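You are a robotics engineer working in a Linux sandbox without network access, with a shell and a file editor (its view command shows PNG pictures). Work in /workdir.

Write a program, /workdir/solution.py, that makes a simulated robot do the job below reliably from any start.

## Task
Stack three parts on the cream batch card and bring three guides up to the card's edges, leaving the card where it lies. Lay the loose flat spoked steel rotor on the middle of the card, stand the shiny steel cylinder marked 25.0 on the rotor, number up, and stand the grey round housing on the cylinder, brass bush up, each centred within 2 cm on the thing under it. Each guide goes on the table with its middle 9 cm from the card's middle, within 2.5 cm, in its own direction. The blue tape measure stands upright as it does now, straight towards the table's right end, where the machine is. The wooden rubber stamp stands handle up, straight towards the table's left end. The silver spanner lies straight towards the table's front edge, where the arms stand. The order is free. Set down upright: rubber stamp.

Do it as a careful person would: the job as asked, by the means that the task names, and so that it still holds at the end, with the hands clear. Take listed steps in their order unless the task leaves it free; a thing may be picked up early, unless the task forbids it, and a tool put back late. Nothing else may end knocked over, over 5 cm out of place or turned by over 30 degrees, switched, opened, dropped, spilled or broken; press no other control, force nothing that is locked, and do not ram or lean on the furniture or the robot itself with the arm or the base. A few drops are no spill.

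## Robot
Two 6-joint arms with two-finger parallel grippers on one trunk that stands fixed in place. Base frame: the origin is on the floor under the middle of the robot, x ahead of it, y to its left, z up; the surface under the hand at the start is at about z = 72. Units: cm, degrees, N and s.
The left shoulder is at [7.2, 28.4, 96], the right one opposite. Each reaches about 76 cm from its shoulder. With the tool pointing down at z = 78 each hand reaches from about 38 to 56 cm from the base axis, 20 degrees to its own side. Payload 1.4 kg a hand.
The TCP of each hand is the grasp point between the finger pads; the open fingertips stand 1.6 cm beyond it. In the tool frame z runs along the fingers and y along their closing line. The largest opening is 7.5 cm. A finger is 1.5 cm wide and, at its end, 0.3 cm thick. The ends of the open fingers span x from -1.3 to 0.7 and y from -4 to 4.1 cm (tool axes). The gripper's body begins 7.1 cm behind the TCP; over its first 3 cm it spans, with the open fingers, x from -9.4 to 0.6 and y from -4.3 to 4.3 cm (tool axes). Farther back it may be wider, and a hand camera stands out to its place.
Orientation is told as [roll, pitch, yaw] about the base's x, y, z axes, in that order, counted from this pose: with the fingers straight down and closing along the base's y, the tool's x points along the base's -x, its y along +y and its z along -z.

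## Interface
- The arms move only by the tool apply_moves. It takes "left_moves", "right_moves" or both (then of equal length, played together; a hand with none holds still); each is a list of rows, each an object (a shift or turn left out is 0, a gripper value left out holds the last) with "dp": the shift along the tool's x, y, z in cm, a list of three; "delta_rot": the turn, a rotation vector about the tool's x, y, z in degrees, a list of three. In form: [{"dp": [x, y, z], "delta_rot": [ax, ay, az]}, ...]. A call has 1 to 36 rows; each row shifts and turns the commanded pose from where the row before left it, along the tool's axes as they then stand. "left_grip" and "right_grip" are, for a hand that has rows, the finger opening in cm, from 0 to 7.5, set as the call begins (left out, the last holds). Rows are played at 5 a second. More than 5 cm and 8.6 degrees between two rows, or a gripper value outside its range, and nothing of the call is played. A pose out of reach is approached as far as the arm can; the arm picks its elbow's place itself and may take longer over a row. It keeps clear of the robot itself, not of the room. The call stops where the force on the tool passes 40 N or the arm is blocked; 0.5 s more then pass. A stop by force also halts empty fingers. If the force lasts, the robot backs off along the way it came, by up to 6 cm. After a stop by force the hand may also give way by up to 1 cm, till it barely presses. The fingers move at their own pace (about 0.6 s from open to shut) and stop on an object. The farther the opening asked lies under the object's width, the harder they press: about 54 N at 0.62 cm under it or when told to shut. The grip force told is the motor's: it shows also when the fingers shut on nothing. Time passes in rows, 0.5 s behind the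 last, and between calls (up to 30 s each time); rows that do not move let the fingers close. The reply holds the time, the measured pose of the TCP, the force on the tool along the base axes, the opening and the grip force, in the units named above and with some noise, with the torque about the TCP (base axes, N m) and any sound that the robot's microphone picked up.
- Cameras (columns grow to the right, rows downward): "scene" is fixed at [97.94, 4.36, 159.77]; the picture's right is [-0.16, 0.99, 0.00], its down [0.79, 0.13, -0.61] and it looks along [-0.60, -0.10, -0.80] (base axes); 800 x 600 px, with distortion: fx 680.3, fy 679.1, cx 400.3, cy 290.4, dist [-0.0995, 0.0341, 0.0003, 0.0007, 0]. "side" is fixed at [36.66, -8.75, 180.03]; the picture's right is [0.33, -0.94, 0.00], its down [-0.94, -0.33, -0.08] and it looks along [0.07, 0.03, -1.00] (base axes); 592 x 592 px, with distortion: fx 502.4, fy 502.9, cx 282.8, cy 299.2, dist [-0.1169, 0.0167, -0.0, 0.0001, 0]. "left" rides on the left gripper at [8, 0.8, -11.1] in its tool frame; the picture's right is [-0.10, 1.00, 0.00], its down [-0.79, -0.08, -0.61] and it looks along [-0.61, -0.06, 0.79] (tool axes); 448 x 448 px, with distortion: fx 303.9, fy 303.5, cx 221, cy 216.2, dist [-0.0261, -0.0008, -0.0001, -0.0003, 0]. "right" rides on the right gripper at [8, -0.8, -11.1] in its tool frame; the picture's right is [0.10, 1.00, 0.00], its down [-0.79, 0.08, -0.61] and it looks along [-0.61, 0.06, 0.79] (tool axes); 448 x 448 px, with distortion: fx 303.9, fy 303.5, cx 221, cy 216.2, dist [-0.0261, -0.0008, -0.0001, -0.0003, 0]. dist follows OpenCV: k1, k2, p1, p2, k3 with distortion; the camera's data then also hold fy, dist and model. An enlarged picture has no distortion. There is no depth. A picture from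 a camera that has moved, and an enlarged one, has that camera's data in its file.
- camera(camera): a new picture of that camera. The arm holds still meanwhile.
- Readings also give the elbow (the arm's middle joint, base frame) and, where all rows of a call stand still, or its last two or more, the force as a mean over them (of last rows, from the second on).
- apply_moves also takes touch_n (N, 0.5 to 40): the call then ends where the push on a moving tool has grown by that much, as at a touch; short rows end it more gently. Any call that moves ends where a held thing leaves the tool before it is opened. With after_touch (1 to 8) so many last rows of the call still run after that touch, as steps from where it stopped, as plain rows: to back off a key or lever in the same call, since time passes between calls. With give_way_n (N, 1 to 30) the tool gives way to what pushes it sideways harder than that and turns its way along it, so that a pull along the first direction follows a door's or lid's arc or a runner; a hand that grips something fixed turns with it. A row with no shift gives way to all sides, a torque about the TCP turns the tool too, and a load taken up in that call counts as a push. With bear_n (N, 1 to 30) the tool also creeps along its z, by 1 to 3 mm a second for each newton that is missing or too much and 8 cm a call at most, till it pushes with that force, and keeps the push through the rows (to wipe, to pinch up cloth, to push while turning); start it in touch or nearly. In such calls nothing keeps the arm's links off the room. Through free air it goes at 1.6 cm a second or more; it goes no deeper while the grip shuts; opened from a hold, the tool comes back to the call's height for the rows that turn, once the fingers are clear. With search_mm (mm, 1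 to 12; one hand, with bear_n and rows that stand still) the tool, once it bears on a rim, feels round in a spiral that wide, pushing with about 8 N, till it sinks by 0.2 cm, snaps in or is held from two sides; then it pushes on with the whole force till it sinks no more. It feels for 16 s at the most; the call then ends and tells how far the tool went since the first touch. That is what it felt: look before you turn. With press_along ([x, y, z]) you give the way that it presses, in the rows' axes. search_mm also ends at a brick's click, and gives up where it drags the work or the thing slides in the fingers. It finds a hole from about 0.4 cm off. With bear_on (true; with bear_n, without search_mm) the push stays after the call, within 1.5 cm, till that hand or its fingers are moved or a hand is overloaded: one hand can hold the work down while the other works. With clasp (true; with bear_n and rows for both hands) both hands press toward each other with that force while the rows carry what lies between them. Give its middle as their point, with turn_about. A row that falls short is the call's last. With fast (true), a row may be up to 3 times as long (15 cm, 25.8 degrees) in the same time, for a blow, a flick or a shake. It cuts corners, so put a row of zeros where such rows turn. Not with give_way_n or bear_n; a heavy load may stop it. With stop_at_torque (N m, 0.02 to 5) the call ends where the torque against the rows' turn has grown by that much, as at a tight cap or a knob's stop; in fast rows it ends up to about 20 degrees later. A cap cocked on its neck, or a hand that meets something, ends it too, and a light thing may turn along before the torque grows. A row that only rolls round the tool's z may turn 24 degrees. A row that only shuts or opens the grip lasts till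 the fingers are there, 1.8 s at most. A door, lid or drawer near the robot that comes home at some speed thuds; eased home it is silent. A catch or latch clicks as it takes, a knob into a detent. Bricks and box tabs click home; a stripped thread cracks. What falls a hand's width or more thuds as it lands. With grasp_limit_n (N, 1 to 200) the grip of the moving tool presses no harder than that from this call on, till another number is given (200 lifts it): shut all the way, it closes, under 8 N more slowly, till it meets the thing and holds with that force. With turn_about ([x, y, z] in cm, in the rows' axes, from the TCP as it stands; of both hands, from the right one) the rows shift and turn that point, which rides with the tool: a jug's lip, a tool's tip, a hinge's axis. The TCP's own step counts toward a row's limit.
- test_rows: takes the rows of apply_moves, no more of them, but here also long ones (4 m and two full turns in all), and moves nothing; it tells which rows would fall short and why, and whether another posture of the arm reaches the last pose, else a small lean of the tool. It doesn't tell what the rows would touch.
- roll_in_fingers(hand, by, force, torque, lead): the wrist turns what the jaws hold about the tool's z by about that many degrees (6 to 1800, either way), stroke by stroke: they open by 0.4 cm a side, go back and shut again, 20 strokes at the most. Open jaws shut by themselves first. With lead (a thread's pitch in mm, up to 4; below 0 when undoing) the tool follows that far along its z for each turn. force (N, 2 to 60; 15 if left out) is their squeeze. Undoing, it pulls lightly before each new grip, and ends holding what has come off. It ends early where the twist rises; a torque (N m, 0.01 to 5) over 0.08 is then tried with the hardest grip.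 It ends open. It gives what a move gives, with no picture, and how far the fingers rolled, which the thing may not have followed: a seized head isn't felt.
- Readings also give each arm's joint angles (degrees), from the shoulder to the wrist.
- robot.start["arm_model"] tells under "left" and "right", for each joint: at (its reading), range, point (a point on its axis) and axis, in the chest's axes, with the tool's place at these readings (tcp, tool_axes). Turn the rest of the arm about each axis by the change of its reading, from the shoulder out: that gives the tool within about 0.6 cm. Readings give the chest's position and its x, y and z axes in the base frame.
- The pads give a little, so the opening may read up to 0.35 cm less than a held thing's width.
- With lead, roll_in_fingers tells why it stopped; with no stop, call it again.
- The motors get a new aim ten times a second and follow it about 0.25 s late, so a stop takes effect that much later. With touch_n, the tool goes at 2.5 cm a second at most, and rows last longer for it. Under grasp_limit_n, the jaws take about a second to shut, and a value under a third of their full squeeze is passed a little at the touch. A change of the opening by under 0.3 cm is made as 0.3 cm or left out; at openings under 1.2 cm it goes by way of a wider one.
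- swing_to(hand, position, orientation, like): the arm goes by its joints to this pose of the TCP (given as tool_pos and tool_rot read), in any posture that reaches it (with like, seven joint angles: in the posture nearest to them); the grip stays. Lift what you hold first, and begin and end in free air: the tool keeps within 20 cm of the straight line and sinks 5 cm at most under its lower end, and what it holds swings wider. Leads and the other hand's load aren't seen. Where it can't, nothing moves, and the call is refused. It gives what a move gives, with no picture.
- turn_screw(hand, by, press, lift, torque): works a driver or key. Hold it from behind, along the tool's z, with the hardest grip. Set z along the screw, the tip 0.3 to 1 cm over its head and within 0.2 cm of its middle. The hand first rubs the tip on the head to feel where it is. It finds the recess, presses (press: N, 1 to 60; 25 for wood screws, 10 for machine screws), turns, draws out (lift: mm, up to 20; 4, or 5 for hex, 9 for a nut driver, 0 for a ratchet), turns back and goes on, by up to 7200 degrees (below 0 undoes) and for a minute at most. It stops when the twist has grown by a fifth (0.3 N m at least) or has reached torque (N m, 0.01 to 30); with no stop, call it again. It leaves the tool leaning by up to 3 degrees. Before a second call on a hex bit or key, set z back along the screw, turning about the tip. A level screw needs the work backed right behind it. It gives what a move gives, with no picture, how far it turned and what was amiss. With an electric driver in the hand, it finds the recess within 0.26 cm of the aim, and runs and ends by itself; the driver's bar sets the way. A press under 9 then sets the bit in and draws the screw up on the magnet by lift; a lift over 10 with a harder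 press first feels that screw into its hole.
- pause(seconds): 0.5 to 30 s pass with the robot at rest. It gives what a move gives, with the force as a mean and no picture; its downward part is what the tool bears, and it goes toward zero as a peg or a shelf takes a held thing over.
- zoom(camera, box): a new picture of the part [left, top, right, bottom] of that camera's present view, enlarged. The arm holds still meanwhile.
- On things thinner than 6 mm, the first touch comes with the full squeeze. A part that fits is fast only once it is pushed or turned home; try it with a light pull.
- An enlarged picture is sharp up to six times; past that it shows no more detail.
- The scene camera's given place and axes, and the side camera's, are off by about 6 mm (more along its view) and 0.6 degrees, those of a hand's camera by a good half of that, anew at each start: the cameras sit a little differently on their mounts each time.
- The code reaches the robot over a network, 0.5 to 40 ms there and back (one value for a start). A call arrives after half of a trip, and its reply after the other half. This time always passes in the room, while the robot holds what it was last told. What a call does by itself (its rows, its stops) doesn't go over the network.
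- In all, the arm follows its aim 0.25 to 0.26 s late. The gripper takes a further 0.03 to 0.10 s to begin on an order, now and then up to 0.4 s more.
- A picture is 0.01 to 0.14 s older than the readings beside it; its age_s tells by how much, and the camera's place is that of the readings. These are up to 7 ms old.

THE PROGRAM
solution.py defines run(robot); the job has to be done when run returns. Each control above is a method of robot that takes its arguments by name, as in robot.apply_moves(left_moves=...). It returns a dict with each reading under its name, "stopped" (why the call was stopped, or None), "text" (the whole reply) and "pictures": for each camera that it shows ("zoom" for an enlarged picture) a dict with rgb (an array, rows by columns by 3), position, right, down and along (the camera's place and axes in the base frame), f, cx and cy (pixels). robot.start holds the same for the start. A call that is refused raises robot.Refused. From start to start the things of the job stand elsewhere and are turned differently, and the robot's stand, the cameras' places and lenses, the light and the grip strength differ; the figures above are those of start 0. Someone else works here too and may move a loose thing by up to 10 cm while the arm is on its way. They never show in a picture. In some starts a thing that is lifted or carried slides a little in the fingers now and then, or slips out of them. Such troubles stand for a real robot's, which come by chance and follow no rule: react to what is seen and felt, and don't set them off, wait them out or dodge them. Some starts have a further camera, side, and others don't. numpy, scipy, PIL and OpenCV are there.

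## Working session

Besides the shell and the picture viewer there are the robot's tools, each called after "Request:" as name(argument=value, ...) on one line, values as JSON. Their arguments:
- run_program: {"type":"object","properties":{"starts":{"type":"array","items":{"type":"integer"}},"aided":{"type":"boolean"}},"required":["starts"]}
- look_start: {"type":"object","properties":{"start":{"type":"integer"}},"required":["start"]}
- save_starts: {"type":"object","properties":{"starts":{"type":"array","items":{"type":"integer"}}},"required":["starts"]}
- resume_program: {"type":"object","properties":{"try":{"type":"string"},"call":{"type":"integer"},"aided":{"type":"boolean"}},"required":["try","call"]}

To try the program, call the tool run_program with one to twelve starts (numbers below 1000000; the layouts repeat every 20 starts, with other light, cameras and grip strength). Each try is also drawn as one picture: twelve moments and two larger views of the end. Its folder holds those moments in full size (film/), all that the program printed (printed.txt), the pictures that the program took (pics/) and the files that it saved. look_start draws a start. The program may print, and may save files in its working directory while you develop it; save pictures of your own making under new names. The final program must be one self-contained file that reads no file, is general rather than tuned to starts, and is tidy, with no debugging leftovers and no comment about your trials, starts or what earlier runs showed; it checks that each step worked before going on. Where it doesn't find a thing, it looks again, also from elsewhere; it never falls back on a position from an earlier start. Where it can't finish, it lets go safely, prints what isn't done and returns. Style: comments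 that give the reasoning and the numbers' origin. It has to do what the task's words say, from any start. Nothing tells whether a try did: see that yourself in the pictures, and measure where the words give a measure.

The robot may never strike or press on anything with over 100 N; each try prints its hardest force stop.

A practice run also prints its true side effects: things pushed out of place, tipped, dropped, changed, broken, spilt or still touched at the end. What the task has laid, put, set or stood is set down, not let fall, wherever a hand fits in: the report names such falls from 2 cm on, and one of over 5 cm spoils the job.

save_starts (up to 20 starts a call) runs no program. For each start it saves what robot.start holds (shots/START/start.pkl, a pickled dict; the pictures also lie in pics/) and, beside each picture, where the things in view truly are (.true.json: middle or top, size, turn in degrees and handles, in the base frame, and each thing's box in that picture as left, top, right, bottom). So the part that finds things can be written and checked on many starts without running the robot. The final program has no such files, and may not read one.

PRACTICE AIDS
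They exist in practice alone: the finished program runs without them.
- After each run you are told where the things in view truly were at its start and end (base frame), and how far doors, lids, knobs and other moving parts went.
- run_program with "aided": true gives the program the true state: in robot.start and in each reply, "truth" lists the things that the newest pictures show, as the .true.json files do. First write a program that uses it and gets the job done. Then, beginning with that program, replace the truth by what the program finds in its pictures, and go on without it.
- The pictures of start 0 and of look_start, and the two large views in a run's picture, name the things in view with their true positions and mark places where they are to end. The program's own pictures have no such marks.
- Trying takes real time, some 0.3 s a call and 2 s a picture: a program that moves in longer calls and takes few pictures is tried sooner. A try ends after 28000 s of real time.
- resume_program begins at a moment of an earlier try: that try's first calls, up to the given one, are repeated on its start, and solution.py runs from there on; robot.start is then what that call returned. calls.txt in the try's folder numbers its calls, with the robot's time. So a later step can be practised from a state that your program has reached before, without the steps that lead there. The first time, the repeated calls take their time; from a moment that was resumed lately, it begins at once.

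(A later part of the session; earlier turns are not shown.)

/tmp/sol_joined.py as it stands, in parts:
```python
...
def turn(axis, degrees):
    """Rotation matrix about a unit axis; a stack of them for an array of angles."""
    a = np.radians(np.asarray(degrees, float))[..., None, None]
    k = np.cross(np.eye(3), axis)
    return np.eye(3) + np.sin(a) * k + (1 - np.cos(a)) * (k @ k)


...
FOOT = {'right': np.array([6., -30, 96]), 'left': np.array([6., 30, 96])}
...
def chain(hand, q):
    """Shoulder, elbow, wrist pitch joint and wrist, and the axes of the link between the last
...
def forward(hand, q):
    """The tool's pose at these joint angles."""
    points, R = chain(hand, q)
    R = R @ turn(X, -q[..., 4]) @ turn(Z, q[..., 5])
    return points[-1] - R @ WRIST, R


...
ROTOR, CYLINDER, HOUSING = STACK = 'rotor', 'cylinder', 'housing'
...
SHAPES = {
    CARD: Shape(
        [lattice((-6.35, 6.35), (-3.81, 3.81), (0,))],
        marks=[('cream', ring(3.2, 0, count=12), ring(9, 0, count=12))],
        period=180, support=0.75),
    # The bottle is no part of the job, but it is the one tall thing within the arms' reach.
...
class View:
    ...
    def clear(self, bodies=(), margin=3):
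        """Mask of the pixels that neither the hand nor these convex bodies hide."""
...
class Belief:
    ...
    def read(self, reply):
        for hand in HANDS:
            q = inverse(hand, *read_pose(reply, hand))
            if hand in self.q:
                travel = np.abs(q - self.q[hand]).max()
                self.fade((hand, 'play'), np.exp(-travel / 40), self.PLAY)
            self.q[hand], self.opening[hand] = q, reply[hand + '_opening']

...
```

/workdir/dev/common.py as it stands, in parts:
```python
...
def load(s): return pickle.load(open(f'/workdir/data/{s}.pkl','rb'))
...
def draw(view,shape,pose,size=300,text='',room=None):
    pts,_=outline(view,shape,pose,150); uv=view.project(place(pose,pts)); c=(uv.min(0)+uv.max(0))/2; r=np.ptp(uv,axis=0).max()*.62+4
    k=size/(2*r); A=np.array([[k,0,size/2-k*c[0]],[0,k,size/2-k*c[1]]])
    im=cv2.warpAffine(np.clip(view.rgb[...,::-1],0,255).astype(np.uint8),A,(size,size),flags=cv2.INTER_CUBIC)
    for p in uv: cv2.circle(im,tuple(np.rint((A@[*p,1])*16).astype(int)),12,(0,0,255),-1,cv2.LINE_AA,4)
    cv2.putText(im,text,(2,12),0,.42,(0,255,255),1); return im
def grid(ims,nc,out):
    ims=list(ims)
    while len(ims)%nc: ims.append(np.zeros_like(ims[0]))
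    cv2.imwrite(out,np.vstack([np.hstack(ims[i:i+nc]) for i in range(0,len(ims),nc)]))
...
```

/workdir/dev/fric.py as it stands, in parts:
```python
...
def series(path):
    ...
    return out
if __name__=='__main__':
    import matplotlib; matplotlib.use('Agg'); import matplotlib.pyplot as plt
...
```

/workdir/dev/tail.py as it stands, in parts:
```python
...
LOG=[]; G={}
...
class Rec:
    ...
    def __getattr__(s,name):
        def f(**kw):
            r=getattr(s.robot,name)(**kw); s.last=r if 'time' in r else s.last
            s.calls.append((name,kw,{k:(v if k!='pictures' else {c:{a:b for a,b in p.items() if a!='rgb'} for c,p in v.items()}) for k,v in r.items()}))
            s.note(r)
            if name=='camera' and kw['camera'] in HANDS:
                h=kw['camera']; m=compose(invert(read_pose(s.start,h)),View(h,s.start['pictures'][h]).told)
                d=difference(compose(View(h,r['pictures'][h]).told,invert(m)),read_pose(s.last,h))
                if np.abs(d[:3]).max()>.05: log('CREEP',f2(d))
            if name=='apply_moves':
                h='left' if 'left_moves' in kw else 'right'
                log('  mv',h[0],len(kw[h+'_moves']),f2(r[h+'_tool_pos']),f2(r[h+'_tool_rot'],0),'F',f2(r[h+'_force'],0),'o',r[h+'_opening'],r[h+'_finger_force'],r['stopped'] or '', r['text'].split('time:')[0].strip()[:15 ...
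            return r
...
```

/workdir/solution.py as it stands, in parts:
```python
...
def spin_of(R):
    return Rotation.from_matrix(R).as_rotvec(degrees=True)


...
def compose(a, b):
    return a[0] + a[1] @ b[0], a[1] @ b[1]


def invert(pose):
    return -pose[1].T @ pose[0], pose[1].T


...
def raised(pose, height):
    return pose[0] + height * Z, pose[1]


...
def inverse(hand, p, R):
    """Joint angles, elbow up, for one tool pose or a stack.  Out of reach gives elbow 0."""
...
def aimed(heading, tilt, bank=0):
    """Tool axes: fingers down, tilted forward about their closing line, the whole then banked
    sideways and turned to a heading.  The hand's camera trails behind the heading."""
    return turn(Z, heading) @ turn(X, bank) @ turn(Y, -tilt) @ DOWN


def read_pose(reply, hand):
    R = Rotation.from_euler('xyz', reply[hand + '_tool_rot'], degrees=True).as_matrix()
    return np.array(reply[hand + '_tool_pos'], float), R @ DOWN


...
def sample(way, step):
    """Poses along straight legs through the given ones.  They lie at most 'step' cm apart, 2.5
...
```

```bash
cd /workdir/dev; python3 - <<'E'
s=open('fric.py').read()
s=s[:s.index("if __name__")]+'''
def scatter(xs,ys,cs,xr,yr,title,size=(400,300)):
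    im=np.full((size[1],size[0],3),255,np.uint8)
    P=lambda x,y:(int((x-xr[0])/(xr[1]-xr[0])*size[0]),int((yr[1]-y)/(yr[1]-yr[0])*size[1]))
    for g in np.arange(np.ceil(xr[0]),xr[1],1): cv2.line(im,P(g,yr[0]),P(g,yr[1]),(200,)*3 if g else (0,)*3)
    for g in np.arange(np.ceil(yr[0]*2)/2,yr[1],.5): cv2.line(im,P(xr[0],g),P(xr[1],g),(200,)*3 if g else (0,)*3)
    for x,y,c in zip(xs,ys,cs): cv2.circle(im,P(x,y),2,cv2.applyColorMap(np.uint8([[255*np.clip(c,0,1)]]),cv2.COLORMAP_JET)[0,0].tolist(),-1)
    cv2.putText(im,title,(3,14),0,.5,(0,0,0)); return im
if __name__=='__main__':
    S=[dict(d,run=k) for k,p in enumerate(sys.argv[1:]) for d in series(p)]
    S=[d for d in S if d['ff']<10 and d['z']>74.5 and len(d['c'])>2 and np.abs(d['c'][-1]-d['c'][0]).max()>0 or (d['ff']>10 and 2.5<d['o']<3.05 and d['z']>79.3)]
    grid([scatter([np.clip(d['q1'][j]-d['q0'][j],-3,3)+np.random.randn()*.03 for d in S],[d['c'][-1][j]-d['q1'][j] for d in S],[(np.hypot(*(forward(d['h'],d['q1'])[0]-FOOT[d['h']])[:2])-15)/45 for d in S],(-3.3,3.3),(-1.8,1.8),'j%d lag vs motion'%j) for j in range(6)],3,'/tmp/o.png')
'''
open('fric.py','w').write(s)
E
python3 fric.py ../runs/009_start1/rec.pkl ../runs/010*/rec.pkl; grep -B14 -A8 "SETBACK the spanner" ../runs/010_start11/log.txt | grep -v CREEP| cut -c1-150; grep -h "TRUE MOVE" ../runs/010*/log.txt | awk '{print}' | head -30
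```

```text
135  186.4     see right spanner True s0.77 m0.87 d[-0.01 0.01 -0.04] sd0.18 err[-0.27 0.20 0.05] y-0
136  187.8   mv r 4 [24.60 -18.64 73.64] [-0 -10 92] F [-3 -5 7] o 3.58 0.2  
137  189.2   mv r 4 [24.64 -18.72 73.67] [0 -10 92] F [-1 1 5] o 3.58 0.3  
138  190.5   mv r 4 [24.62 -18.70 73.66] [0 -10 92] F [-2 -0 9] o 3.58 0.7  
139  192.0 TRUE MOVE spanner [-0.3 0.0 0.0] yaw -90.0 -89.0 tilt 1
139  192.0   mv r 4 [24.36 -18.64 73.64] [0 -10 92] F [-1 1 9] o 1.25 56.9  
139  192.0 hold spanner err[0.03 0.20 0.05] y-1
140  194.0   mv r 7 [25.08 -18.19 75.71] [-1 -11 92] F [-1 1 -2] o 1.25 56.6  
140  194.0 put_down spanner
141  194.0     see right spanner True s0.70 m0.45 d[0.06 -0.43 -0.26] sd0.41 err[-0.21 -0.26 -0.21] y-1 tilt 3/2
142  196.8   mv r 14 [34.58 -12.06 75.96] [-4 -9 92] F [-0 -1 0] o 0.0 43.5 stopped in row 7 (right hand): the held thing left the tool; the commanded
142  196.8 forget spanner
142  196.8 SETBACK the spanner has slipped out of the fingers
142  196.8 recover
143  199.6   mv r 11 [34.60 -12.11 82.97] [-4 -9 92] F [0 -1 -1] o 0.0 43.4  
143  199.6 find {'spanner'}
149  199.6     see scene spanner True s0.86 m0.98 d[-0.08 -0.07 -0.01] sd5.01 err[-0.05 0.18 0.05] y0
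149  199.6 pick_up spanner None right h96 t10 c0.7
150  205.4   mv r 5 [31.72 -15.60 82.07] [-0 -10 98] F [1 2 -0] o 7.46 0.0  
151  205.4     see scene spanner True s0.93 m0.87 d[-0.03 -0.02 -0.02] sd0.46 err[-0.08 0.17 0.05] y0
 12   26.3 TRUE MOVE rotor [-9.0 -3.1 0.0] yaw 21.0 21.0 tilt 0
 47   64.3 TRUE MOVE card [0.1 -0.3 0.0] yaw -90.0 -90.0 tilt 0
135  177.8 TRUE MOVE tape measure [0.0 0.0 -0.4] yaw 4.0 4.0 tilt 1
179  239.3 TRUE MOVE spanner [-0.4 0.0 0.0] yaw -90.0 -90.0 tilt 1
 12   29.0 TRUE MOVE rotor [-1.3 8.5 0.0] yaw -15.0 -14.0 tilt 0
139  192.0 TRUE MOVE spanner [-0.3 0.0 0.0] yaw -90.0 -89.0 tilt 1
161  217.6 TRUE MOVE spanner [-0.4 -0.1 0.0] yaw -84.0 -83.0 tilt 1
177  239.2 TRUE MOVE spanner [0.0 0.0 -0.1] yaw -89.0 -89.0 tilt 1
205  278.3 TRUE MOVE tape measure [0.0 0.0 -0.3] yaw 1.0 1.0 tilt 1
131  182.6 TRUE MOVE spanner [-0.3 0.0 0.0] yaw -90.0 -90.0 tilt 1
145  200.4 TRUE MOVE spanner [0.0 0.0 -0.2] yaw -90.0 -91.0 tilt 1
 39   56.0 TRUE MOVE tape measure [-0.1 0.0 -0.3] yaw 0.0 0.0 tilt 1
 95  142.8 TRUE MOVE spanner [-0.1 0.0 -0.3] yaw -89.0 -90.0 tilt 1
```

View /tmp/o.png

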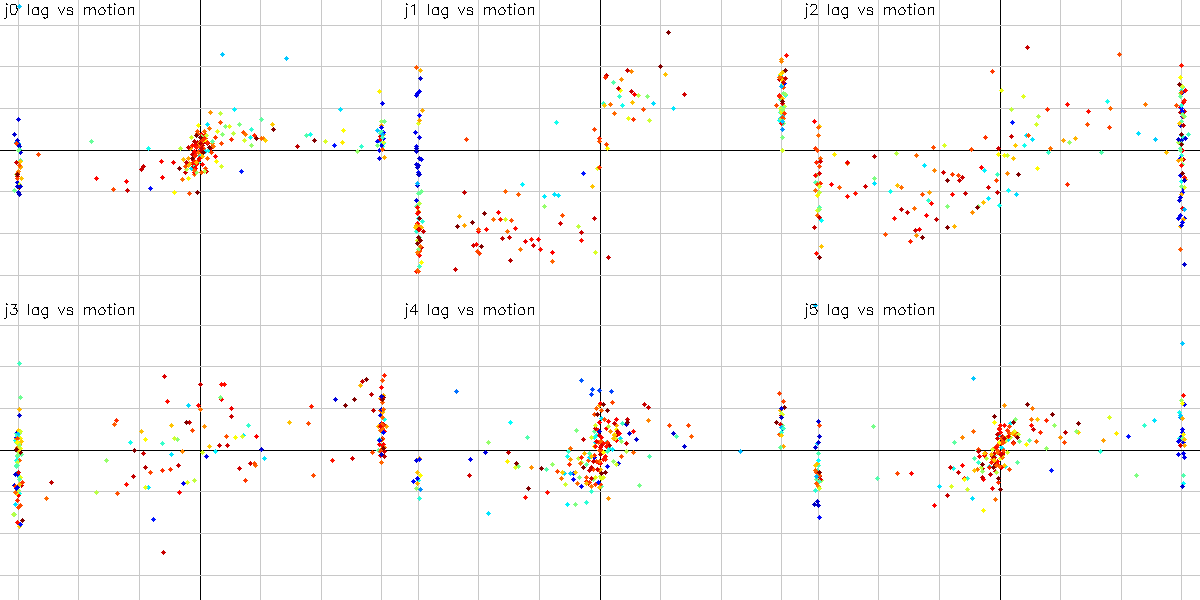

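```bash
cd /workdir/dev; cat > /tmp/x.py <<'E'
import sys; sys.path.insert(0,'/workdir/dev')
from fric import *
np.set_printoptions(precision=2,suppress=True,linewidth=200,sign=' ',floatmode='fixed')
S=series('../runs/009_start1/rec.pkl')
for d in S:
    if 135<=d['i']<=161 or 80<=d['i']<=91 or 54<=d['i']<=76: print(d['i'],'dc',(d['c'][-1]-d['c'][0])[1:4],'dq',(d['q1']-d['q0'])[1:4],'lag',(d['c'][-1]-d['q1'])[1:4],'q',d['q1'][1:3].round(0),d['o'])
E
python3 /tmp/x.py; python3 -c "
import pickle
st,c=pickle.load(open('../runs/010_start11/rec.pkl','rb')); print(c[141][2]['stopped']); print(c[141][2]['text'][:400])"
```

```text
54 dc [11.52 -5.37 -5.95] dq [10.17 -5.39 -5.20] lag [ 0.44 -0.10 -0.13] q [ 51.00  64.00] 7.0
56 dc [ 0.28  1.02  0.65] dq [ 0.18  0.90  0.03] lag [ 0.55  0.01  0.49] q [ 51.00  65.00] 7.0
57 dc [ 0.10 -1.47  0.21] dq [ 0.20 -1.38  0.88] lag [ 0.44 -0.07 -0.18] q [ 51.00  63.00] 7.0
58 dc [ 6.34 -3.58 -3.46] dq [ 6.03 -3.45 -2.98] lag [ 0.75 -0.20 -0.67] q [ 57.00  60.00] 7.0
60 dc [ 0.49  1.19 -0.68] dq [ 0.36  0.73 -1.30] lag [ 0.88  0.26 -0.05] q [ 58.00  61.00] 7.0
61 dc [ 0.00  0.00  0.00] dq [ 0.06  0.02  0.02] lag [ 0.83  0.24 -0.07] q [ 58.00  61.00] 4.72
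62 dc [-3.92 -1.51  3.75] dq [-0.82 -0.19  3.61] lag [-2.27 -1.09  0.07] q [ 57.00  60.00] 4.72
64 dc [  8.01 -19.79   9.77] dq [  5.56 -18.47   9.60] lag [ 0.19 -2.40  0.24] q [ 63.00  42.00] 4.72
66 dc [ 1.59 -0.56 -1.53] dq [ 2.33 -2.08  0.35] lag [-0.56 -0.89 -1.64] q [ 65.00  40.00] 4.72
68 dc [-0.32  3.06 -2.89] dq [ 0.18  2.44 -3.32] lag [-1.06 -0.27 -1.21] q [ 65.00  42.00] 4.72
69 dc [-1.39 -0.77  0.96] dq [-0.15 -0.40  1.25] lag [-2.29 -0.63 -1.50] q [ 65.00  42.00] 4.72
70 dc [-0.07  0.87 -1.42] dq [-0.29  0.83 -1.73] lag [-2.07 -0.58 -1.20] q [ 65.00  43.00] 4.72
72 dc [ 2.20 -1.53  1.05] dq [ 0.07 -0.12  0.15] lag [ 0.06 -2.00 -0.29] q [ 65.00  43.00] 4.72
73 dc [ 0.69 -0.60  0.34] dq [ 0.97 -1.33  0.85] lag [-0.22 -1.27 -0.80] q [ 66.00  41.00] 4.72
74 dc [ 0.29  0.67 -0.98] dq [ 0.39 -0.25 -0.54] lag [-0.32 -0.35 -1.24] q [ 66.00  41.00] 4.72
75 dc [ 0.29  0.39 -0.42] dq [-0.01  0.14 -0.23] lag [-0.01 -0.10 -1.43] q [ 66.00  41.00] 4.72
76 dc [ 0.00  0.00  0.00] dq [ 0.04 -0.50 -0.75] lag [-0.05  0.39 -0.68] q [ 66.00  41.00] 6.02
80 dc [-16.68  26.61  -4.04] dq [-18.38  26.58  -4.05] lag [ 0.95 -0.92  0.48] q [ 38.00  72.00] 7.5
83 dc [ 9.45 -1.51 -8.31] dq [ 9.32 -1.40 -7.87] lag [ 1.08 -1.03  0.04] q [ 47.00  71.00] 7.0
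85 dc [ 0.14 -0.15  0.30] dq [ 0.37 -0.43  0.05] lag [ 0.85 -0.75  0.28] q [ 48.00  70.00] 7.0
86 dc [ 6.86 -3.79 -3.27] dq [ 7.04 -4.37 -2.79] lag [ 0.67 -0.18 -0.20] q [ 55.00  66.00] 7.0
88 dc [ 0.24  1.50 -0.87] dq [ 0.15  1.25 -0.77] lag [ 0.76  0.08 -0.30] q [ 55.00  67.00] 7.0
89 dc [ 0.09 -1.35 -0.10] dq [ 0.21 -1.07 -0.30] lag [ 0.63 -0.19 -0.10] q [ 55.00  66.00] 7.0
90 dc [-1.05  1.32  0.77] dq [-0.12  0.87  0.04] lag [-0.30  0.26  0.64] q [ 55.00  67.00] 7.0
91 dc [ 0.00  0.00  0.00] dq [-0.09  0.23 -0.07] lag [-0.21  0.03  0.70] q [ 55.00  67.00] 4.64
135 dc [ 12.02  15.68 -36.84] dq [ 12.22  15.22 -36.45] lag [ 0.24  0.15 -0.48] q [ -8.00 122.00] 7.5
138 dc [ 12.22   2.27 -17.20] dq [ 12.05   2.23 -17.03] lag [ 0.40  0.19 -0.65] q [   4.00  124.00] 5.6
140 dc [-1.74  0.46 -0.68] dq [-0.80  0.53 -0.89] lag [-0.54  0.12 -0.45] q [   3.00  125.00] 5.6
141 dc [ 1.94 -0.37  0.77] dq [ 0.85  0.29 -0.21] lag [ 0.56 -0.54  0.53] q [   4.00  125.00] 5.6
142 dc [-1.78 -0.87  0.42] dq [-0.68 -1.22  1.06] lag [-0.55 -0.18 -0.11] q [   3.00  124.00] 5.6
143 dc [ 14.07  -0.54 -12.14] dq [ 12.87  -0.05 -12.13] lag [ 0.66 -0.67 -0.12] q [  16.00  124.00] 5.6
145 dc [ 0.27  1.11 -0.96] dq [ 0.40  0.38 -1.17] lag [ 0.53  0.05  0.09] q [  17.00  124.00] 5.6
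146 dc [ 0.00  0.00  0.00] dq [ 0.03 -0.02  0.08] lag [ 0.50  0.07  0.01] q [  17.00  124.00] 2.94
147 dc [-5.71 -2.32  6.35] dq [-4.38 -1.75  6.14] lag [-0.83 -0.50  0.22] q [  12.00  122.00] 2.94
149 dc [ 49.58 -81.51  33.38] dq [ 47.90 -81.08  33.29] lag [ 0.85 -0.93  0.30] q [ 60.00  41.00] 2.94
151 dc [-2.02  2.60 -2.10] dq [ 0.13  0.44 -0.58] lag [-1.29  1.23 -1.22] q [ 60.00  42.00] 2.94
153 dc [-0.21  2.31 -2.47] dq [-0.63  3.65 -3.28] lag [-0.88 -0.11 -0.42] q [ 60.00  45.00] 2.94
154 dc [ 1.90 -2.22  1.40] dq [ 0.13 -1.37  0.57] lag [ 0.89 -0.96  0.40] q [ 60.00  44.00] 2.94
155 dc [ 0.34 -0.08  0.28] dq [ 0.53 -0.68  0.85] lag [ 0.71 -0.36 -0.16] q [ 60.00  43.00] 2.94
157 dc [-0.05  2.11 -2.03] dq [ 0.29  1.64 -1.49] lag [ 0.37  0.11 -0.70] q [ 61.00  45.00] 2.94
158 dc [-1.66 -1.17  0.16] dq [-0.30 -0.53 -0.36] lag [-0.99 -0.53 -0.18] q [ 60.00  44.00] 2.94
159 dc [ 0.36  0.74  0.85] dq [-0.08  0.77  0.54] lag [-0.56 -0.56  0.13] q [ 60.00  45.00] 2.94
160 dc [ 1.39  0.41 -1.02] dq [ 0.07  0.48 -0.84] lag [ 0.76 -0.62 -0.05] q [ 60.00  46.00] 2.94
161 dc [ 0.26  0.19 -0.46] dq [ 0.04  0.04 -0.40] lag [ 0.99 -0.48 -0.11] q [ 60.00  46.00] 2.94
stopped in row 7 (right hand): the held thing left the tool; the commanded pose is now the measured one
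time: 196.8
left_tool_pos: [21.25, 43.36, 97.96]
left_tool_rot: [0.2, -14.8, 39.8]
left_force: [0.1, -0.9, 0.4]
left_wrist_torque: [0.05, 0.01, -0.02]
left_opening: 7.49
left_finger_force: 0.0
left_joint angles: [-41.1, -19.5, 0.0, 120.0, 64.6, 89.8, -1.3]
left_elbow: [0.91, 25.5, 120.91]
right_tool_pos: [34.58, -12.06, 75.96]
right_tool_rot: [-4.1, -9.3, 92.2]
right_force: [-0.1, -0.8, 0.3]
right
```

```bash
cd /workdir; cat > dev/p_fric.py <<'E'

import pickle
def run(robot):
    h='right'; cmd=[read_pose(robot.start,h)]; out=[]
    def play(poses,tag,still=1,**k):
        rows=[]
        for P in poses:
            p,R=compose(invert(cmd[0]),P); rows.append({'dp':p.tolist(),'delta_rot':spin_of(R).tolist()}); cmd[0]=P
        r=robot.apply_moves(right_moves=rows+[{}]*still,**k)
        if r['stopped']: print(r['stopped']); cmd[0]=read_pose(r,h)
        out.append((tag,inverse(h,*cmd[0]),inverse(h,*read_pose(r,h)),r['right_joint angles'],r['right_force']))
    for phase in (0,1):
        for k,P in enumerate([((30,-30,86),0,0),((45,-20,86),10,15),((55,-12,86),20,25),((64,-10,86),20,42)]):
            goal=(np.array(P[0],float),aimed(*P[1:])); play(list(zip(*sample([cmd[0],goal],3))),(phase,k,'go'))
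            q=inverse(h,*goal); d=np.array([1,1.5,-1.5,1.5,1.5,1.5])
            play([forward(h,q-d*t) for t in (.3,.7,1)],(phase,k,'pre'))
            for n in ((2,5,10) if phase==0 else (5,)):
                for sg in (1,-1):
                    play([forward(h,q-sg*d*np.cos(np.pi*(i+1)/n)) for i in range(n)],(phase,k,n,sg))
                    if n==5: play([],(phase,k,'wait'),8)
        if phase==0: play([raised(cmd[0],-.4*i) for i in range(1,12)],(9,0,'reset'),touch_n=.5)
    pickle.dump(out,open('fr.pkl','wb'))
E
cat src/[1-5]*.py dev/p_fric.py > solution.py
```

```text
(no output)
```

Request:
run_program(starts=[5,25], aided=true)

```text
start 5: the program ran to its end; ended at 122 s after 65 calls; force stops 0; side effects: none; picture: runs/011_start5/film.png
truly, at the start (base frame, cm): rotor middle [36.0, -15.2, 72.6], turned -38.0 degrees; batch card middle [58.2, -10.7, 72.0], turned -90.0 degrees; setting master middle [41.8, 2.5, 73.2], turned 74.0 degrees; tall housing middle [55.1, -25.0, 73.5], turned -90.0 degrees; tape measure middle [41.0, -39.3, 75.3], turned 0.0 degrees; stores table top [52.0, 0.0, 72.0], turned -90.0 degrees; rubber stamp middle [52.2, 13.6, 75.9], turned 0.0 degrees; spanner middle [33.8, 8.2, 72.4], turned -90.0 degrees; brass bush middle [55.1, -25.0, 74.3], turned -90.0 degrees; machine cleaner bottle middle [61.1, 35.0, 83.2], turned -150.0 degrees; machine cleaner bottle trigger middle [63.8, 36.6, 90.0], turned to -0.0 degrees (shut 0.0, open 20.0); parts scale tare button middle [34.5, 47.5, 73.9], slid to -0.0 (shut 0.0, open 0.2)
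truly, at the end (base frame, cm): rotor middle [36.0, -15.2, 72.6], turned -38.0 degrees; batch card middle [58.2, -10.7, 72.0], turned -90.0 degrees; setting master middle [41.8, 2.5, 73.2], turned 74.0 degrees; tall housing middle [55.1, -25.0, 73.5], turned -90.0 degrees; tape measure middle [41.0, -39.3, 75.3], turned 0.0 degrees; stores table top [52.0, 0.0, 72.0], turned -90.0 degrees; rubber stamp middle [52.2, 13.6, 75.9], turned 0.0 degrees; spanner middle [33.8, 8.2, 72.4], turned -90.0 degrees; brass bush middle [55.1, -25.0, 74.3], turned -90.0 degrees; rotor middle [91.8, -10.0, 73.0], turned -40.0 degrees; rotor middle [91.8, -4.0, 73.0], turned -65.0 degrees; bin middle [95.0, -4.0, 80.0], turned -90.0 degrees; rotor middle [91.8, 2.0, 73.0], turned -90.0 degrees; rotor middle [98.2, -10.0, 73.0], turned 35.0 degrees; rotor middle [98.2, -4.0, 73.0], turned 10.0 degrees; rotor middle [98.2, 2.0, 73.0], turned -15.0 degrees
truly, parts that move: machine cleaner bottle trigger turns from 0 (shut) to 20 (open) degrees: -0 at the start, -0 to -0 on the way, -0 at the end; parts scale tare button slides from 0 (shut) to 2 (open) mm: -0 at the start, -0 to -0 on the way, -0 at the end
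stopped in row 2 (right hand): the force on the tool changed by as much as was asked; the commanded pose now lies on the row's line, as far along as the tool got

start 25: the program ran to its end; ended at 123 s after 65 calls; force stops 0; side effects: none; picture: runs/011_start25/film.png
truly, at the start (base frame, cm): rotor middle [36.0, -15.2, 72.6], turned -38.0 degrees; batch card middle [58.2, -10.7, 72.0], turned -90.0 degrees; setting master middle [41.8, 2.5, 73.2], turned 74.0 degrees; tall housing middle [55.1, -25.0, 73.5], turned -90.0 degrees; tape measure middle [41.0, -39.3, 75.3], turned 0.0 degrees; stores table top [52.0, 0.0, 72.0], turned -90.0 degrees; rubber stamp middle [52.2, 13.6, 75.9], turned 0.0 degrees; spanner middle [33.8, 8.2, 72.4], turned -90.0 degrees; brass bush middle [55.1, -25.0, 74.3], turned -90.0 degrees; machine cleaner bottle middle [61.1, 35.0, 83.2], turned -150.0 degrees; machine cleaner bottle trigger middle [63.8, 36.5, 90.0], turned to -0.0 degrees (shut 0.0, open 20.0); parts scale tare button middle [34.5, 47.5, 73.9], slid to -0.0 (shut 0.0, open 0.2)
truly, at the end (base frame, cm): rotor middle [36.0, -15.2, 72.6], turned -38.0 degrees; batch card middle [58.2, -10.7, 72.0], turned -90.0 degrees; setting master middle [41.8, 2.5, 73.2], turned 74.0 degrees; tall housing middle [55.1, -25.0, 73.5], turned -90.0 degrees; tape measure middle [41.0, -39.3, 75.3], turned 0.0 degrees; stores table top [52.0, 0.0, 72.0], turned -90.0 degrees; rubber stamp middle [52.2, 13.6, 75.9], turned 0.0 degrees; spanner middle [33.8, 8.2, 72.4], turned -90.0 degrees; brass bush middle [55.1, -25.0, 74.3], turned -90.0 degrees; rotor middle [91.8, -10.0, 73.0], turned -40.0 degrees; rotor middle [91.8, -4.0, 73.0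], turned -65.0 degrees; bin middle [95.0, -4.0, 80.0], turned -90.0 degrees; rotor middle [91.8, 2.0, 73.0], turned -90.0 degrees; rotor middle [98.2, -10.0, 73.0], turned 35.0 degrees; rotor middle [98.2, -4.0, 73.0], turned 10.0 degrees; rotor middle [98.2, 2.0, 73.0], turned -15.0 degrees
truly, parts that move: machine cleaner bottle trigger turns from 0 (shut) to 20 (open) degrees: -0 at the start, -0 to -0 on the way, -0 at the end; parts scale tare button slides from 0 (shut) to 2 (open) mm: -0 at the start, -0 to -0 on the way, -0 at the end
stopped in row 1 (right hand): the force on the tool changed by as much as was asked; the commanded pose now lies on the row's line, as far along as the tool got
```

```bash
cd /workdir; python3 -c "
import pickle,numpy as np
np.set_printoptions(precision=2,suppress=True,linewidth=200,sign=' ',floatmode='fixed')
for s in (5,25):
    o=pickle.load(open(f'runs/011_start{s}/fr.pkl','rb'))
    for k in range(4):
        D=[(t,c-q,q) for t,c,q,_,_ in o if t[:2]==(0,k)]
        print('start',s,'pose',k,D[0][2].round(0)[1:4])
        L={t[2:]:l for t,l,_ in D}; sg=np.array([1,1,-1,1,1,1])
        for n in (2,5,10): print('  n',n,'band',sg*(L[n,1]-L[n,-1])/2,'centre',(L[n,1]+L[n,-1])/2)
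        w=[i for i,d in enumerate(D) if d[0][2]=='wait']; print('  creep',D[w[0]][1]-D[w[0]-1][1])
"
```

```text
start 5 pose 0 [  10.00  109.00   62.00]
  n 2 band [ 0.04  0.46  0.18  0.10  0.30  0.24] centre [ 0.16 -0.13 -0.04 -0.10  0.18  0.26]
  n 5 band [ 0.09  0.58  0.46  0.37  0.25  0.24] centre [ 0.11 -0.13  0.07 -0.11  0.13  0.07]
  n 10 band [ 0.08  0.56  0.43  0.42  0.44  0.18] centre [-0.02 -0.09 -0.02 -0.12 -0.07 -0.02]
  creep [-0.00  0.07 -0.07  0.09  0.00 -0.00]
start 5 pose 1 [ 28.00  82.00  55.00]
  n 2 band [ 0.15  0.68  0.20  0.10  0.29  0.32] centre [ 0.08 -0.09  0.11  0.00  0.10  0.12]
  n 5 band [ 0.14  0.98  0.70  0.65  0.17  0.32] centre [ 0.00 -0.04 -0.32  0.34  0.05  0.14]
  n 10 band [ 0.05  0.79  0.60  0.49  0.47  0.23] centre [-0.04  0.06 -0.27  0.12  0.20 -0.09]
  creep [-0.01  0.00  0.02 -0.02  0.00 -0.01]
start 5 pose 2 [ 46.00  54.00  55.00]
  n 2 band [ 0.06  0.90  0.05  0.30  0.30  0.19] centre [ 0.07  0.28 -1.14  0.63 -0.18  0.15]
  n 5 band [ 0.22  1.05  0.65  0.65  0.31  0.38] centre [ 0.01 -0.29 -0.15  0.01 -0.07  0.14]
  n 10 band [ 0.11  1.06  0.61  0.55  0.42  0.28] centre [ 0.03  0.03 -0.27  0.17 -0.14  0.16]
  creep [-0.01 -0.01  0.02 -0.01  0.00 -0.01]
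start 5 pose 3 [ 55.00  44.00  39.00]
  n 2 band [ 0.12  1.17  0.40  0.52  0.31  0.24] centre [ 0.00 -0.21 -0.08 -0.28  0.00  0.01]
  n 5 band [ 0.02  0.89 -0.06  0.08  0.45  0.22] centre [-0.01 -0.08 -0.25  0.02 -0.10  0.10]
  n 10 band [ 0.13  1.04  0.64  0.52  0.29  0.19] centre [-0.01  0.03 -0.40  0.26  0.20 -0.02]
  creep [-0.01 -0.01  0.02 -0.01  0.01 -0.01]
start 25 pose 0 [  10.00  109.00   61.00]
  n 2 band [ 0.09  0.44  0.21  0.08  0.34  0.29] centre [ 0.10 -0.16  0.30 -0.31 -0.08 -0.10]
  n 5 band [ 0.09  0.74  0.54  0.35  0.55  0.19] centre [-0.10 -0.12  0.00  0.08 -0.07 -0.10]
  n 10 band [ 0.07  0.56  0.46  0.40  0.45  0.32] centre [ 0.04 -0.02 -0.07  0.12 -0.07  0.09]
  creep [ 0.00 -0.01  0.04 -0.03  0.00  0.00]
start 25 pose 1 [ 28.00  82.00  54.00]
  n 2 band [ 0.07  0.86  0.38  0.30  0.36  0.29] centre [ 0.02 -0.25  0.08  0.00 -0.11 -0.09]
  n 5 band [ 0.00  0.64  0.48  0.42  0.30  0.27] centre [-0.15 -0.07 -0.15  0.03  0.14 -0.11]
  n 10 band [ 0.14  0.57  0.21  0.17  0.39  0.50] centre [-0.01 -0.14  0.04 -0.02 -0.14  0.03]
  creep [-0.01 -0.03  0.04 -0.01  0.00 -0.01]
start 25 pose 2 [ 46.00  54.00  55.00]
  n 2 band [ 0.13  0.93  0.14  0.36  0.28  0.35] centre [-0.15  0.07 -0.19 -0.10  0.02  0.04]
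  n 5 band [ 0.19  0.86  0.16  0.15  0.27  0.27] centre [-0.12 -0.07  0.03  0.13  0.16 -0.16]
  n 10 band [ 0.20  0.79  0.32  0.29  0.29  0.31] centre [-0.09 -0.17  0.07 -0.12 -0.13 -0.09]
  creep [ 0.02  0.01 -0.05  0.04 -0.11  0.02]
start 25 pose 3 [ 54.00  45.00  39.00]
  n 2 band [ 0.09  1.15  0.44  0.48  0.37  0.16] centre [-0.06  0.49 -1.00  0.65 -0.05 -0.13]
  n 5 band [ 0.19  1.25  0.94  1.02  0.27  0.27] centre [-0.05 -0.07  0.16 -0.00  0.08  0.07]
  n 10 band [ 0.12  1.06  0.54  0.50  0.23  0.26] centre [-0.00 -0.00 -0.37  0.36 -0.08  0.07]
  creep [-0.01 -0.09  0.18 -0.19  0.01 -0.01]
```

```bash
cd /workdir/dev; cat > /tmp/x.py <<'E'
import sys,glob,re; sys.path.insert(0,'/workdir/dev')
from fric import *
np.set_printoptions(precision=2,suppress=True,linewidth=200,sign=' ',floatmode='fixed')
rows={}
for p in glob.glob('../runs/009*/rec.pkl')+glob.glob('../runs/010*/rec.pkl'):
    S=series(p); held=None
    ev={int(l.split()[0]):l.split()[3] for l in open(p.replace('rec.pkl','log.txt')) if ' hold ' in l}
    k=0
    for d in S:
        if d['stopped']: break
        if d['i'] in ev: held=ev[d['i']]; k=0; continue
        if d['ff']<10: held=None
        k+=1
        if held and k>4: continue
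        if not held and d['z']<77: continue
        q=d['q1']; pts,_=chain(d['h'],q); tcp=forward(d['h'],q)[0]; u=turn(Z,q[0])[:,0]
        lev=np.array([(tcp-pts[j])@u for j in range(3)])/100
        band=np.array([.27+1.27*(lev[0]+.02),.45,.4])
        c=d['c'][:,1:4]; side=np.zeros(3); ok=np.zeros(3,bool)
        # play operator on the command
        x=d['q0'][1:4].copy()
        dq=(d['q1']-d['q0'])[1:4]; fin=c[-1]-c[max(-4,-len(c))]
        ok=(np.abs(dq)>.5)&(np.sign(fin)==np.sign(dq))
        rows.setdefault(held,[]).append((lev,(d['c'][-1]-q)[1:4]-band*np.sign(dq),ok,np.sign(dq)))
for n,R in rows.items():
    L,E,K,Sg=map(np.array,zip(*R)); s=''
    for j in range(3):
        k=K[:,j]; A=np.c_[L[k,j],Sg[k,j]]; w=np.linalg.lstsq(A,E[k,j],rcond=None)[0]; s+=' | n%d deg/m %.2f band+%.2f res %.2f'%(k.sum(),w[0],w[1],(E[k,j]-A@w).std())
    print(n,s)
E
python3 /tmp/x.py
```

```text
None  | n119 deg/m -0.32 band+-0.12 res 0.27 | n106 deg/m -0.24 band+-0.05 res 0.35 | n116 deg/m 0.40 band+-0.12 res 0.29
rotor  | n15 deg/m -1.19 band+-0.04 res 0.24 | n17 deg/m -1.17 band+-0.26 res 0.38 | n16 deg/m -5.11 band+-0.21 res 0.30
cylinder  | n15 deg/m -2.35 band+0.09 res 0.41 | n14 deg/m -4.48 band+0.00 res 0.99 | n18 deg/m -13.73 band+-0.07 res 0.49
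housing  | n16 deg/m -0.52 band+-0.12 res 0.30 | n17 deg/m -1.04 band+-0.15 res 0.48 | n18 deg/m -0.33 band+-0.22 res 0.38
tape  | n10 deg/m -2.21 band+-0.07 res 0.11 | n11 deg/m -2.17 band+-0.10 res 0.30 | n14 deg/m -14.26 band+-0.12 res 0.22
rubber  | n16 deg/m -0.41 band+-0.03 res 0.28 | n13 deg/m -1.00 band+-0.13 res 0.43 | n19 deg/m -1.37 band+-0.09 res 0.33
spanner  | n16 deg/m -0.70 band+0.08 res 0.27 | n16 deg/m -2.19 band+-0.18 res 0.54 | n17 deg/m 1.38 band+-0.13 res 0.36
```

```bash
cd /workdir; grep -B12 -A3 "SETBACK the cyl" runs/010_start3/log.txt | grep -v CREEP| cut -c1-130; grep -h " False " runs/009*/log.txt runs/010*/log.txt | awk '{print $4,$5,$6,$7,$8,$9}' | sort | head -50 | tr '\n' ';'; grep -h " None " runs/009*/log.txt runs/010*/log.txt | grep see| awk '{print $4,$5}' | sort | uniq -c | tr '\n' ';'
```

```text
 95  142.8 TRUE MOVE spanner [-0.1 0.0 -0.3] yaw -89.0 -90.0 tilt 1
 95  142.8   mv r 4 [56.95 -7.86 74.23] [-7 -14 92] F [-0 0 -0] o 2.45 0.1  
 96  144.7   mv r 7 [56.68 -8.40 76.38] [-8 -14 92] F [3 2 -2] o 2.45 0.1  
 97  146.5   mv r 6 [56.88 -8.40 78.57] [-8 -14 92] F [5 2 -1] o 7.5 0.0  
 98  146.5     see right spanner True s0.63 m0.57 d[0.14 -0.23 -0.01] sd0.67 err[0.70 0.34 0.05] y-2
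 98  146.5     see right cylinde None s0.27 m0.65 d[0.53 -0.55 -0.30] sd0.36 err[9.80 -9.23 1.24]
 98  146.5     see right card True s0.97 m1.00 d[0.22 0.01 -0.01] sd0.21 err[0.46 0.12 0.01] y0
 98  146.5 pick_up cylinder [50.00 -23.00 72.00] right h30 t10 c0.0
 99  151.8   mv r 12 [44.63 -10.94 84.92] [-0 -9 31] F [5 2 -0] o 7.5 0.0  
100  151.8     see scene cylinde False s0.29 m0.53 d[-0.29 0.13 0.03] sd0.51 err[9.84 -9.20 1.24]
101  151.8 forget cylinder
101  151.8 SETBACK the cylinder is not where it was
101  151.8 recover
101  151.8 find {'cylinder'}
107  151.8     see scene cylinde True s0.90 m0.61 d[0.03 0.01 0.03] sd5.01 err[-0.03 0.46 0.05]
left rubber False s0.59 m0.87 d[0.13;right card False s1.00 m0.14 d[0.06;right cylinde False s0.22 m0.00 d[-0.72;right cylinde False s0.23 m0.00 d[-0.80;right cylinde False s0.24 m0.00 d[-0.61;right cylinde False s0.30 m0.06 d[-0.78;right cylinde False s0.94 m0.13 d[0.06;right rotor False s0.05 m0.00 d[-0.33;right rotor False s0.08 m0.00 d[-0.46;right rotor False s0.15 m0.00 d[0.14;scene cylinde False s0.29 m0.53 d[-0.29;      1 left card;      2 right cylinde;      2 right housing;
```

```bash
cd /workdir; grep -E "pick_up|cylinde" runs/010_start3/log.txt | head -9 | cut -c1-130; sed -n 3,11p runs/010_start3/log.txt | cut -c1-120; cat > dev/replay.py <<'E'
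from common import *
import glob
exec(open('/workdir/dev/tail.py').read())
class Stop(BaseException): pass
class Replay:
    """gives back the recorded replies, whatever is asked, as long as the kind of call agrees"""
    class Refused(Exception): pass
    def __init__(s,d,upto=10**6):
        s.start,s.calls=pickle.load(open(d+'/rec.pkl','rb')); s.i=0; s.upto=upto
        s.files=[f for f in sorted(glob.glob(d+'/pics/*.png'),key=lambda f:int(os.path.basename(f).split('_')[0])) if not os.path.basename(f).startswith('000')]; s.k=0
    def __getattr__(s,name):
        def f(**kw):
            if s.i>=min(len(s.calls),s.upto) or s.calls[s.i][0]!=name: raise Stop((s.i,name))
            r=s.calls[s.i][2]; s.i+=1
            for c,p in r.get('pictures',{}).items(): p['rgb']=cv2.imread(s.files[s.k])[...,::-1].copy(); s.k+=1
            return r
        return f
def replay(d,upto=10**6,hook=None):
    G.clear(); LOG.clear(); G['replay']=1
    if hook: G['hook']=hook
    try: run(Replay(d,upto))
    except Stop as e: return e.args[0]
def picture(d,call):
    R=Replay(d); 
    for i in range(call): r=getattr(R,R.calls[i][0])()
    return r
E
cd dev; python3 -c "
from replay import *
ims=[]
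def hook(B,v,n,r,f,g):
    if n in (CYLINDER,HOUSING) and len(ims)<2: ims.append(draw(v,SHAPES[n],f.pose,400,n))
    if n==CYLINDER and len(ims)==2: cv2.imwrite('/tmp/w.png',cv2.resize(v.rgb[...,::-1].astype(np.uint8),(800,int(800*v.size[1]/v.size[0])))); ims.append(0)
print(replay('../runs/010_start3',9,hook)); cv2.imwrite('/tmp/o.png',np.vstack([np.hstack(ims[:2]),cv2.imread('/tmp/w.png')]))"
```

```text
  2    6.6 find {'spray bottle', 'housing', 'rotor', 'rubber stamp', 'card', 'tape measure', 'cylinder', 'spanner'}
 14    6.6     see side cylinde True s0.73 m0.25 d[0.00 -0.07 -0.09] sd5.16 err[8.81 -8.82 1.25]
 14    6.6 pick_up tape measure None right h1 t35 c1.3
 42   61.3 pick_up rubber stamp None left h-22 t50 c3.0
 71  103.8 pick_up spanner None right h90 t20 c1.0
 75  113.7     see right cylinde False s0.30 m0.06 d[-0.78 -0.65 -0.49] sd0.44 err[9.80 -9.32 1.24]
 77  116.5     see right cylinde False s0.23 m0.00 d[-0.80 -0.43 -0.42] sd0.39 err[9.80 -9.32 1.24]
 79  118.4     see right cylinde False s0.22 m0.00 d[-0.72 -0.41 -0.29] sd0.38 err[9.78 -9.33 1.24]
 83  123.5     see right cylinde False s0.24 m0.00 d[-0.61 -0.45 -0.56] sd0.40 err[9.78 -9.33 1.24]
  2    6.6 find {'spray bottle', 'housing', 'rotor', 'rubber stamp', 'card', 'tape measure', 'cylinder', 'spanner'}
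  8    6.6     see scene spray b True s0.75 m0.84 d[0.29 0.04 0.45] sd5.13 
  8    6.6     see scene housing True s0.86 m0.87 d[-0.12 -0.17 -0.12] sd5.14 err[-0.86 -0.93 -0.04]
  8    6.6     see scene rubber  True s0.97 m1.00 d[-0.07 -0.04 -0.11] sd5.09 err[-0.58 -0.30 -0.01] y-1
  8    6.6     see scene tape me True s0.76 m0.77 d[0.01 0.04 0.05] sd5.11 err[-0.98 -1.00 0.09] y1
  8    6.6     see scene rotor True s0.93 m0.99 d[0.02 0.02 0.02] sd5.10 err[-0.91 -0.48 0.00]
  8    6.6     see scene spanner True s0.76 m0.88 d[0.18 0.11 0.11] sd5.11 err[-0.57 -0.12 0.05] y-0
 14    6.6     see side card True s1.00 m0.96 d[-0.03 -0.05 -0.53] sd5.17 err[-0.46 0.52 -0.00] y0
 14    6.6     see side cylinde True s0.73 m0.25 d[0.00 -0.07 -0.09] sd5.16 err[8.81 -8.82 1.25]
(9, 'zoom')Traceback (most recent call last):
  File "<string>", line 7, in <module>
    print(replay('../runs/010_start3',9,hook)); cv2.imwrite('/tmp/o.png',np.vstack([np.hstack(ims[:2]),cv2.imread('/tmp/w.png')]))
                                                                                    ~~~~~~~~~^^^^^^^^^
    return _nx.concatenate(arrs, 1, dtype=dtype, casting=casting)
           ~~~~~~~~~~~~~~~^^^^^^^^^^^^^^^^^^^^^^^^^^^^^^^^^^^^^^^
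ValueError: need at least one array to concatenate
```

View /tmp/o.png

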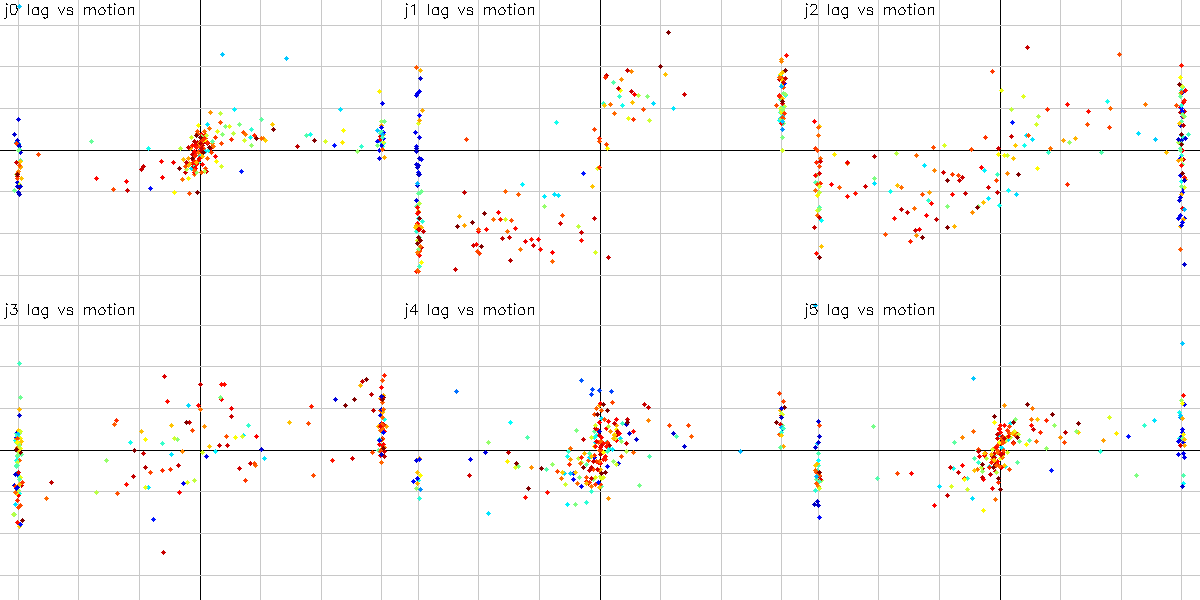

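```bash
cd /workdir/dev; python3 -c "
from replay import *
print(replay('../runs/010_start3',9)); print('\n'.join(LOG)[:1500]); R=Replay('../runs/010_start3'); print([os.path.basename(f) for f in R.files[:14]],len(R.files),sum(len(c[2].get('pictures',{})) for c in R.calls)); print([list(c[2].get('pictures',{})) for c in R.calls[:5]]); print(cv2.imread(R.files[0]).shape, R.calls[2][1], R.calls[2][2]['pictures']['zoom'])"
```

```text
(9, 'zoom')
  1    2.6   mv r 9 [23.83 -34.85 98.08] [0 -15 -12] F [2 1 2] o 7.5 0.1  
  2    6.6   mv l 17 [20.96 43.01 97.88] [0 -14 40] F [1 -2 -2] o 7.5 0.1  
  2    6.6 find {'rotor', 'card', 'spanner', 'rubber stamp', 'cylinder', 'spray bottle', 'tape measure', 'housing'}
['004_zoom.png', '005_zoom.png', '006_zoom.png', '007_zoom.png', '008_zoom.png', '009_zoom.png', '010_zoom.png', '012_zoom.png', '013_zoom.png', '014_zoom.png', '015_zoom.png', '016_zoom.png', '019_zoom.png', '020_right.png'] 75 75
[[], [], ['zoom'], ['zoom'], ['zoom']]
(602, 800, 3) {'camera': 'scene', 'box': [0, 112, 260, 371]} {'position': array([111.75,  41.33, 142.48]), 'right': array([-0.5  ,  0.866,  0.   ]), 'down': array([ 0.4992,  0.2882, -0.8172]), 'along': array([-0.7077, -0.4086, -0.5764]), 'f': 1465.9, 'cx': 975.6, 'cy': 415.2, 'age_s': 0.1}
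```

```bash
cd /workdir/dev; python3 -c "
from replay import *
import json
R=Replay('../runs/010_start3')
for i in range(2,9): print(R.calls[i][1], {k:v for k,v in R.calls[i][2]['pictures']['zoom'].items() if k in ('f','cx','cy')}, {k:v for k,v in json.load(open(R.files[i-2][:-3]+'json')).items() if k in ('f','cx','cy')})
print([c[0][0] for c in R.calls[:22]])
"; head -14 ../runs/010_start3/calls.txt | tr '\n' ';'
```

```text
{'camera': 'scene', 'box': [0, 112, 260, 371]} {'f': 1465.9, 'cx': 975.6, 'cy': 415.2} {'f': 1465.9, 'cx': 975.6, 'cy': 415.2}
{'camera': 'scene', 'box': [0, 341, 260, 600]} {'f': 1435.7, 'cx': 955.4, 'cy': -111.1} {'f': 1435.7, 'cx': 955.4, 'cy': -111.1}
{'camera': 'scene', 'box': [230, 112, 490, 371]} {'f': 1507.4, 'cx': 494.2, 'cy': 415.1} {'f': 1507.4, 'cx': 494.2, 'cy': 415.1}
{'camera': 'scene', 'box': [230, 341, 490, 600]} {'f': 1477.4, 'cx': 493.6, 'cy': -113.9} {'f': 1477.4, 'cx': 493.6, 'cy': -113.9}
{'camera': 'scene', 'box': [460, 112, 720, 371]} {'f': 1485.2, 'cx': -38.5, 'cy': 415.1} {'f': 1485.2, 'cx': -38.5, 'cy': 415.1}
{'camera': 'scene', 'box': [460, 341, 720, 600]} {'f': 1454.6, 'cx': -33.7, 'cy': -112.2} {'f': 1454.6, 'cx': -33.7, 'cy': -112.2}
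{'camera': 'side', 'box': [0, 123, 199, 331]} {'f': 1550.3, 'cx': 814.5, 'cy': 502.3} {'f': 1550.3, 'cx': 814.5, 'cy': 502.3}
['a', 'a', 'z', 'z', 'z', 'z', 'z', 'z', 'z', 'z', 'z', 'z', 'z', 'z', 'a', 'z', 'c', 'a', 'c', 'a', 'c', 'a']
1 2.6 s apply_moves;2 6.6 s apply_moves;3 6.6 s zoom;4 6.7 s zoom;5 6.7 s zoom;6 6.7 s zoom;7 6.7 s zoom;8 6.8 s zoom;9 20.8 s zoom;10 20.8 s zoom;11 20.8 s zoom;12 20.9 s zoom;13 20.9 s zoom;14 20.9 s zoom;
```

```bash
cd /workdir/dev; python3 - <<'E'
s=open('replay.py').read()
s=s.replace("from common import *\nimport glob\nexec(open('/workdir/dev/tail.py').read())","import common,glob\nexec(open('/workdir/dev/tail.py').read(),common.__dict__)\nfrom common import *")
open('replay.py','w').write(s)
E
python3 -c "
from replay import *
ims=[]
def hook(B,v,n,r,f,g):
    if not ims:
        ims.append(1); im=cv2.resize(np.clip(v.rgb[...,::-1],0,255).astype(np.uint8),(1000,int(1000*v.size[1]/v.size[0]))); cv2.imwrite('/tmp/o.png',im)
print(replay('../runs/010_start3',8,hook))"
```

```text
(8, 'zoom')
```

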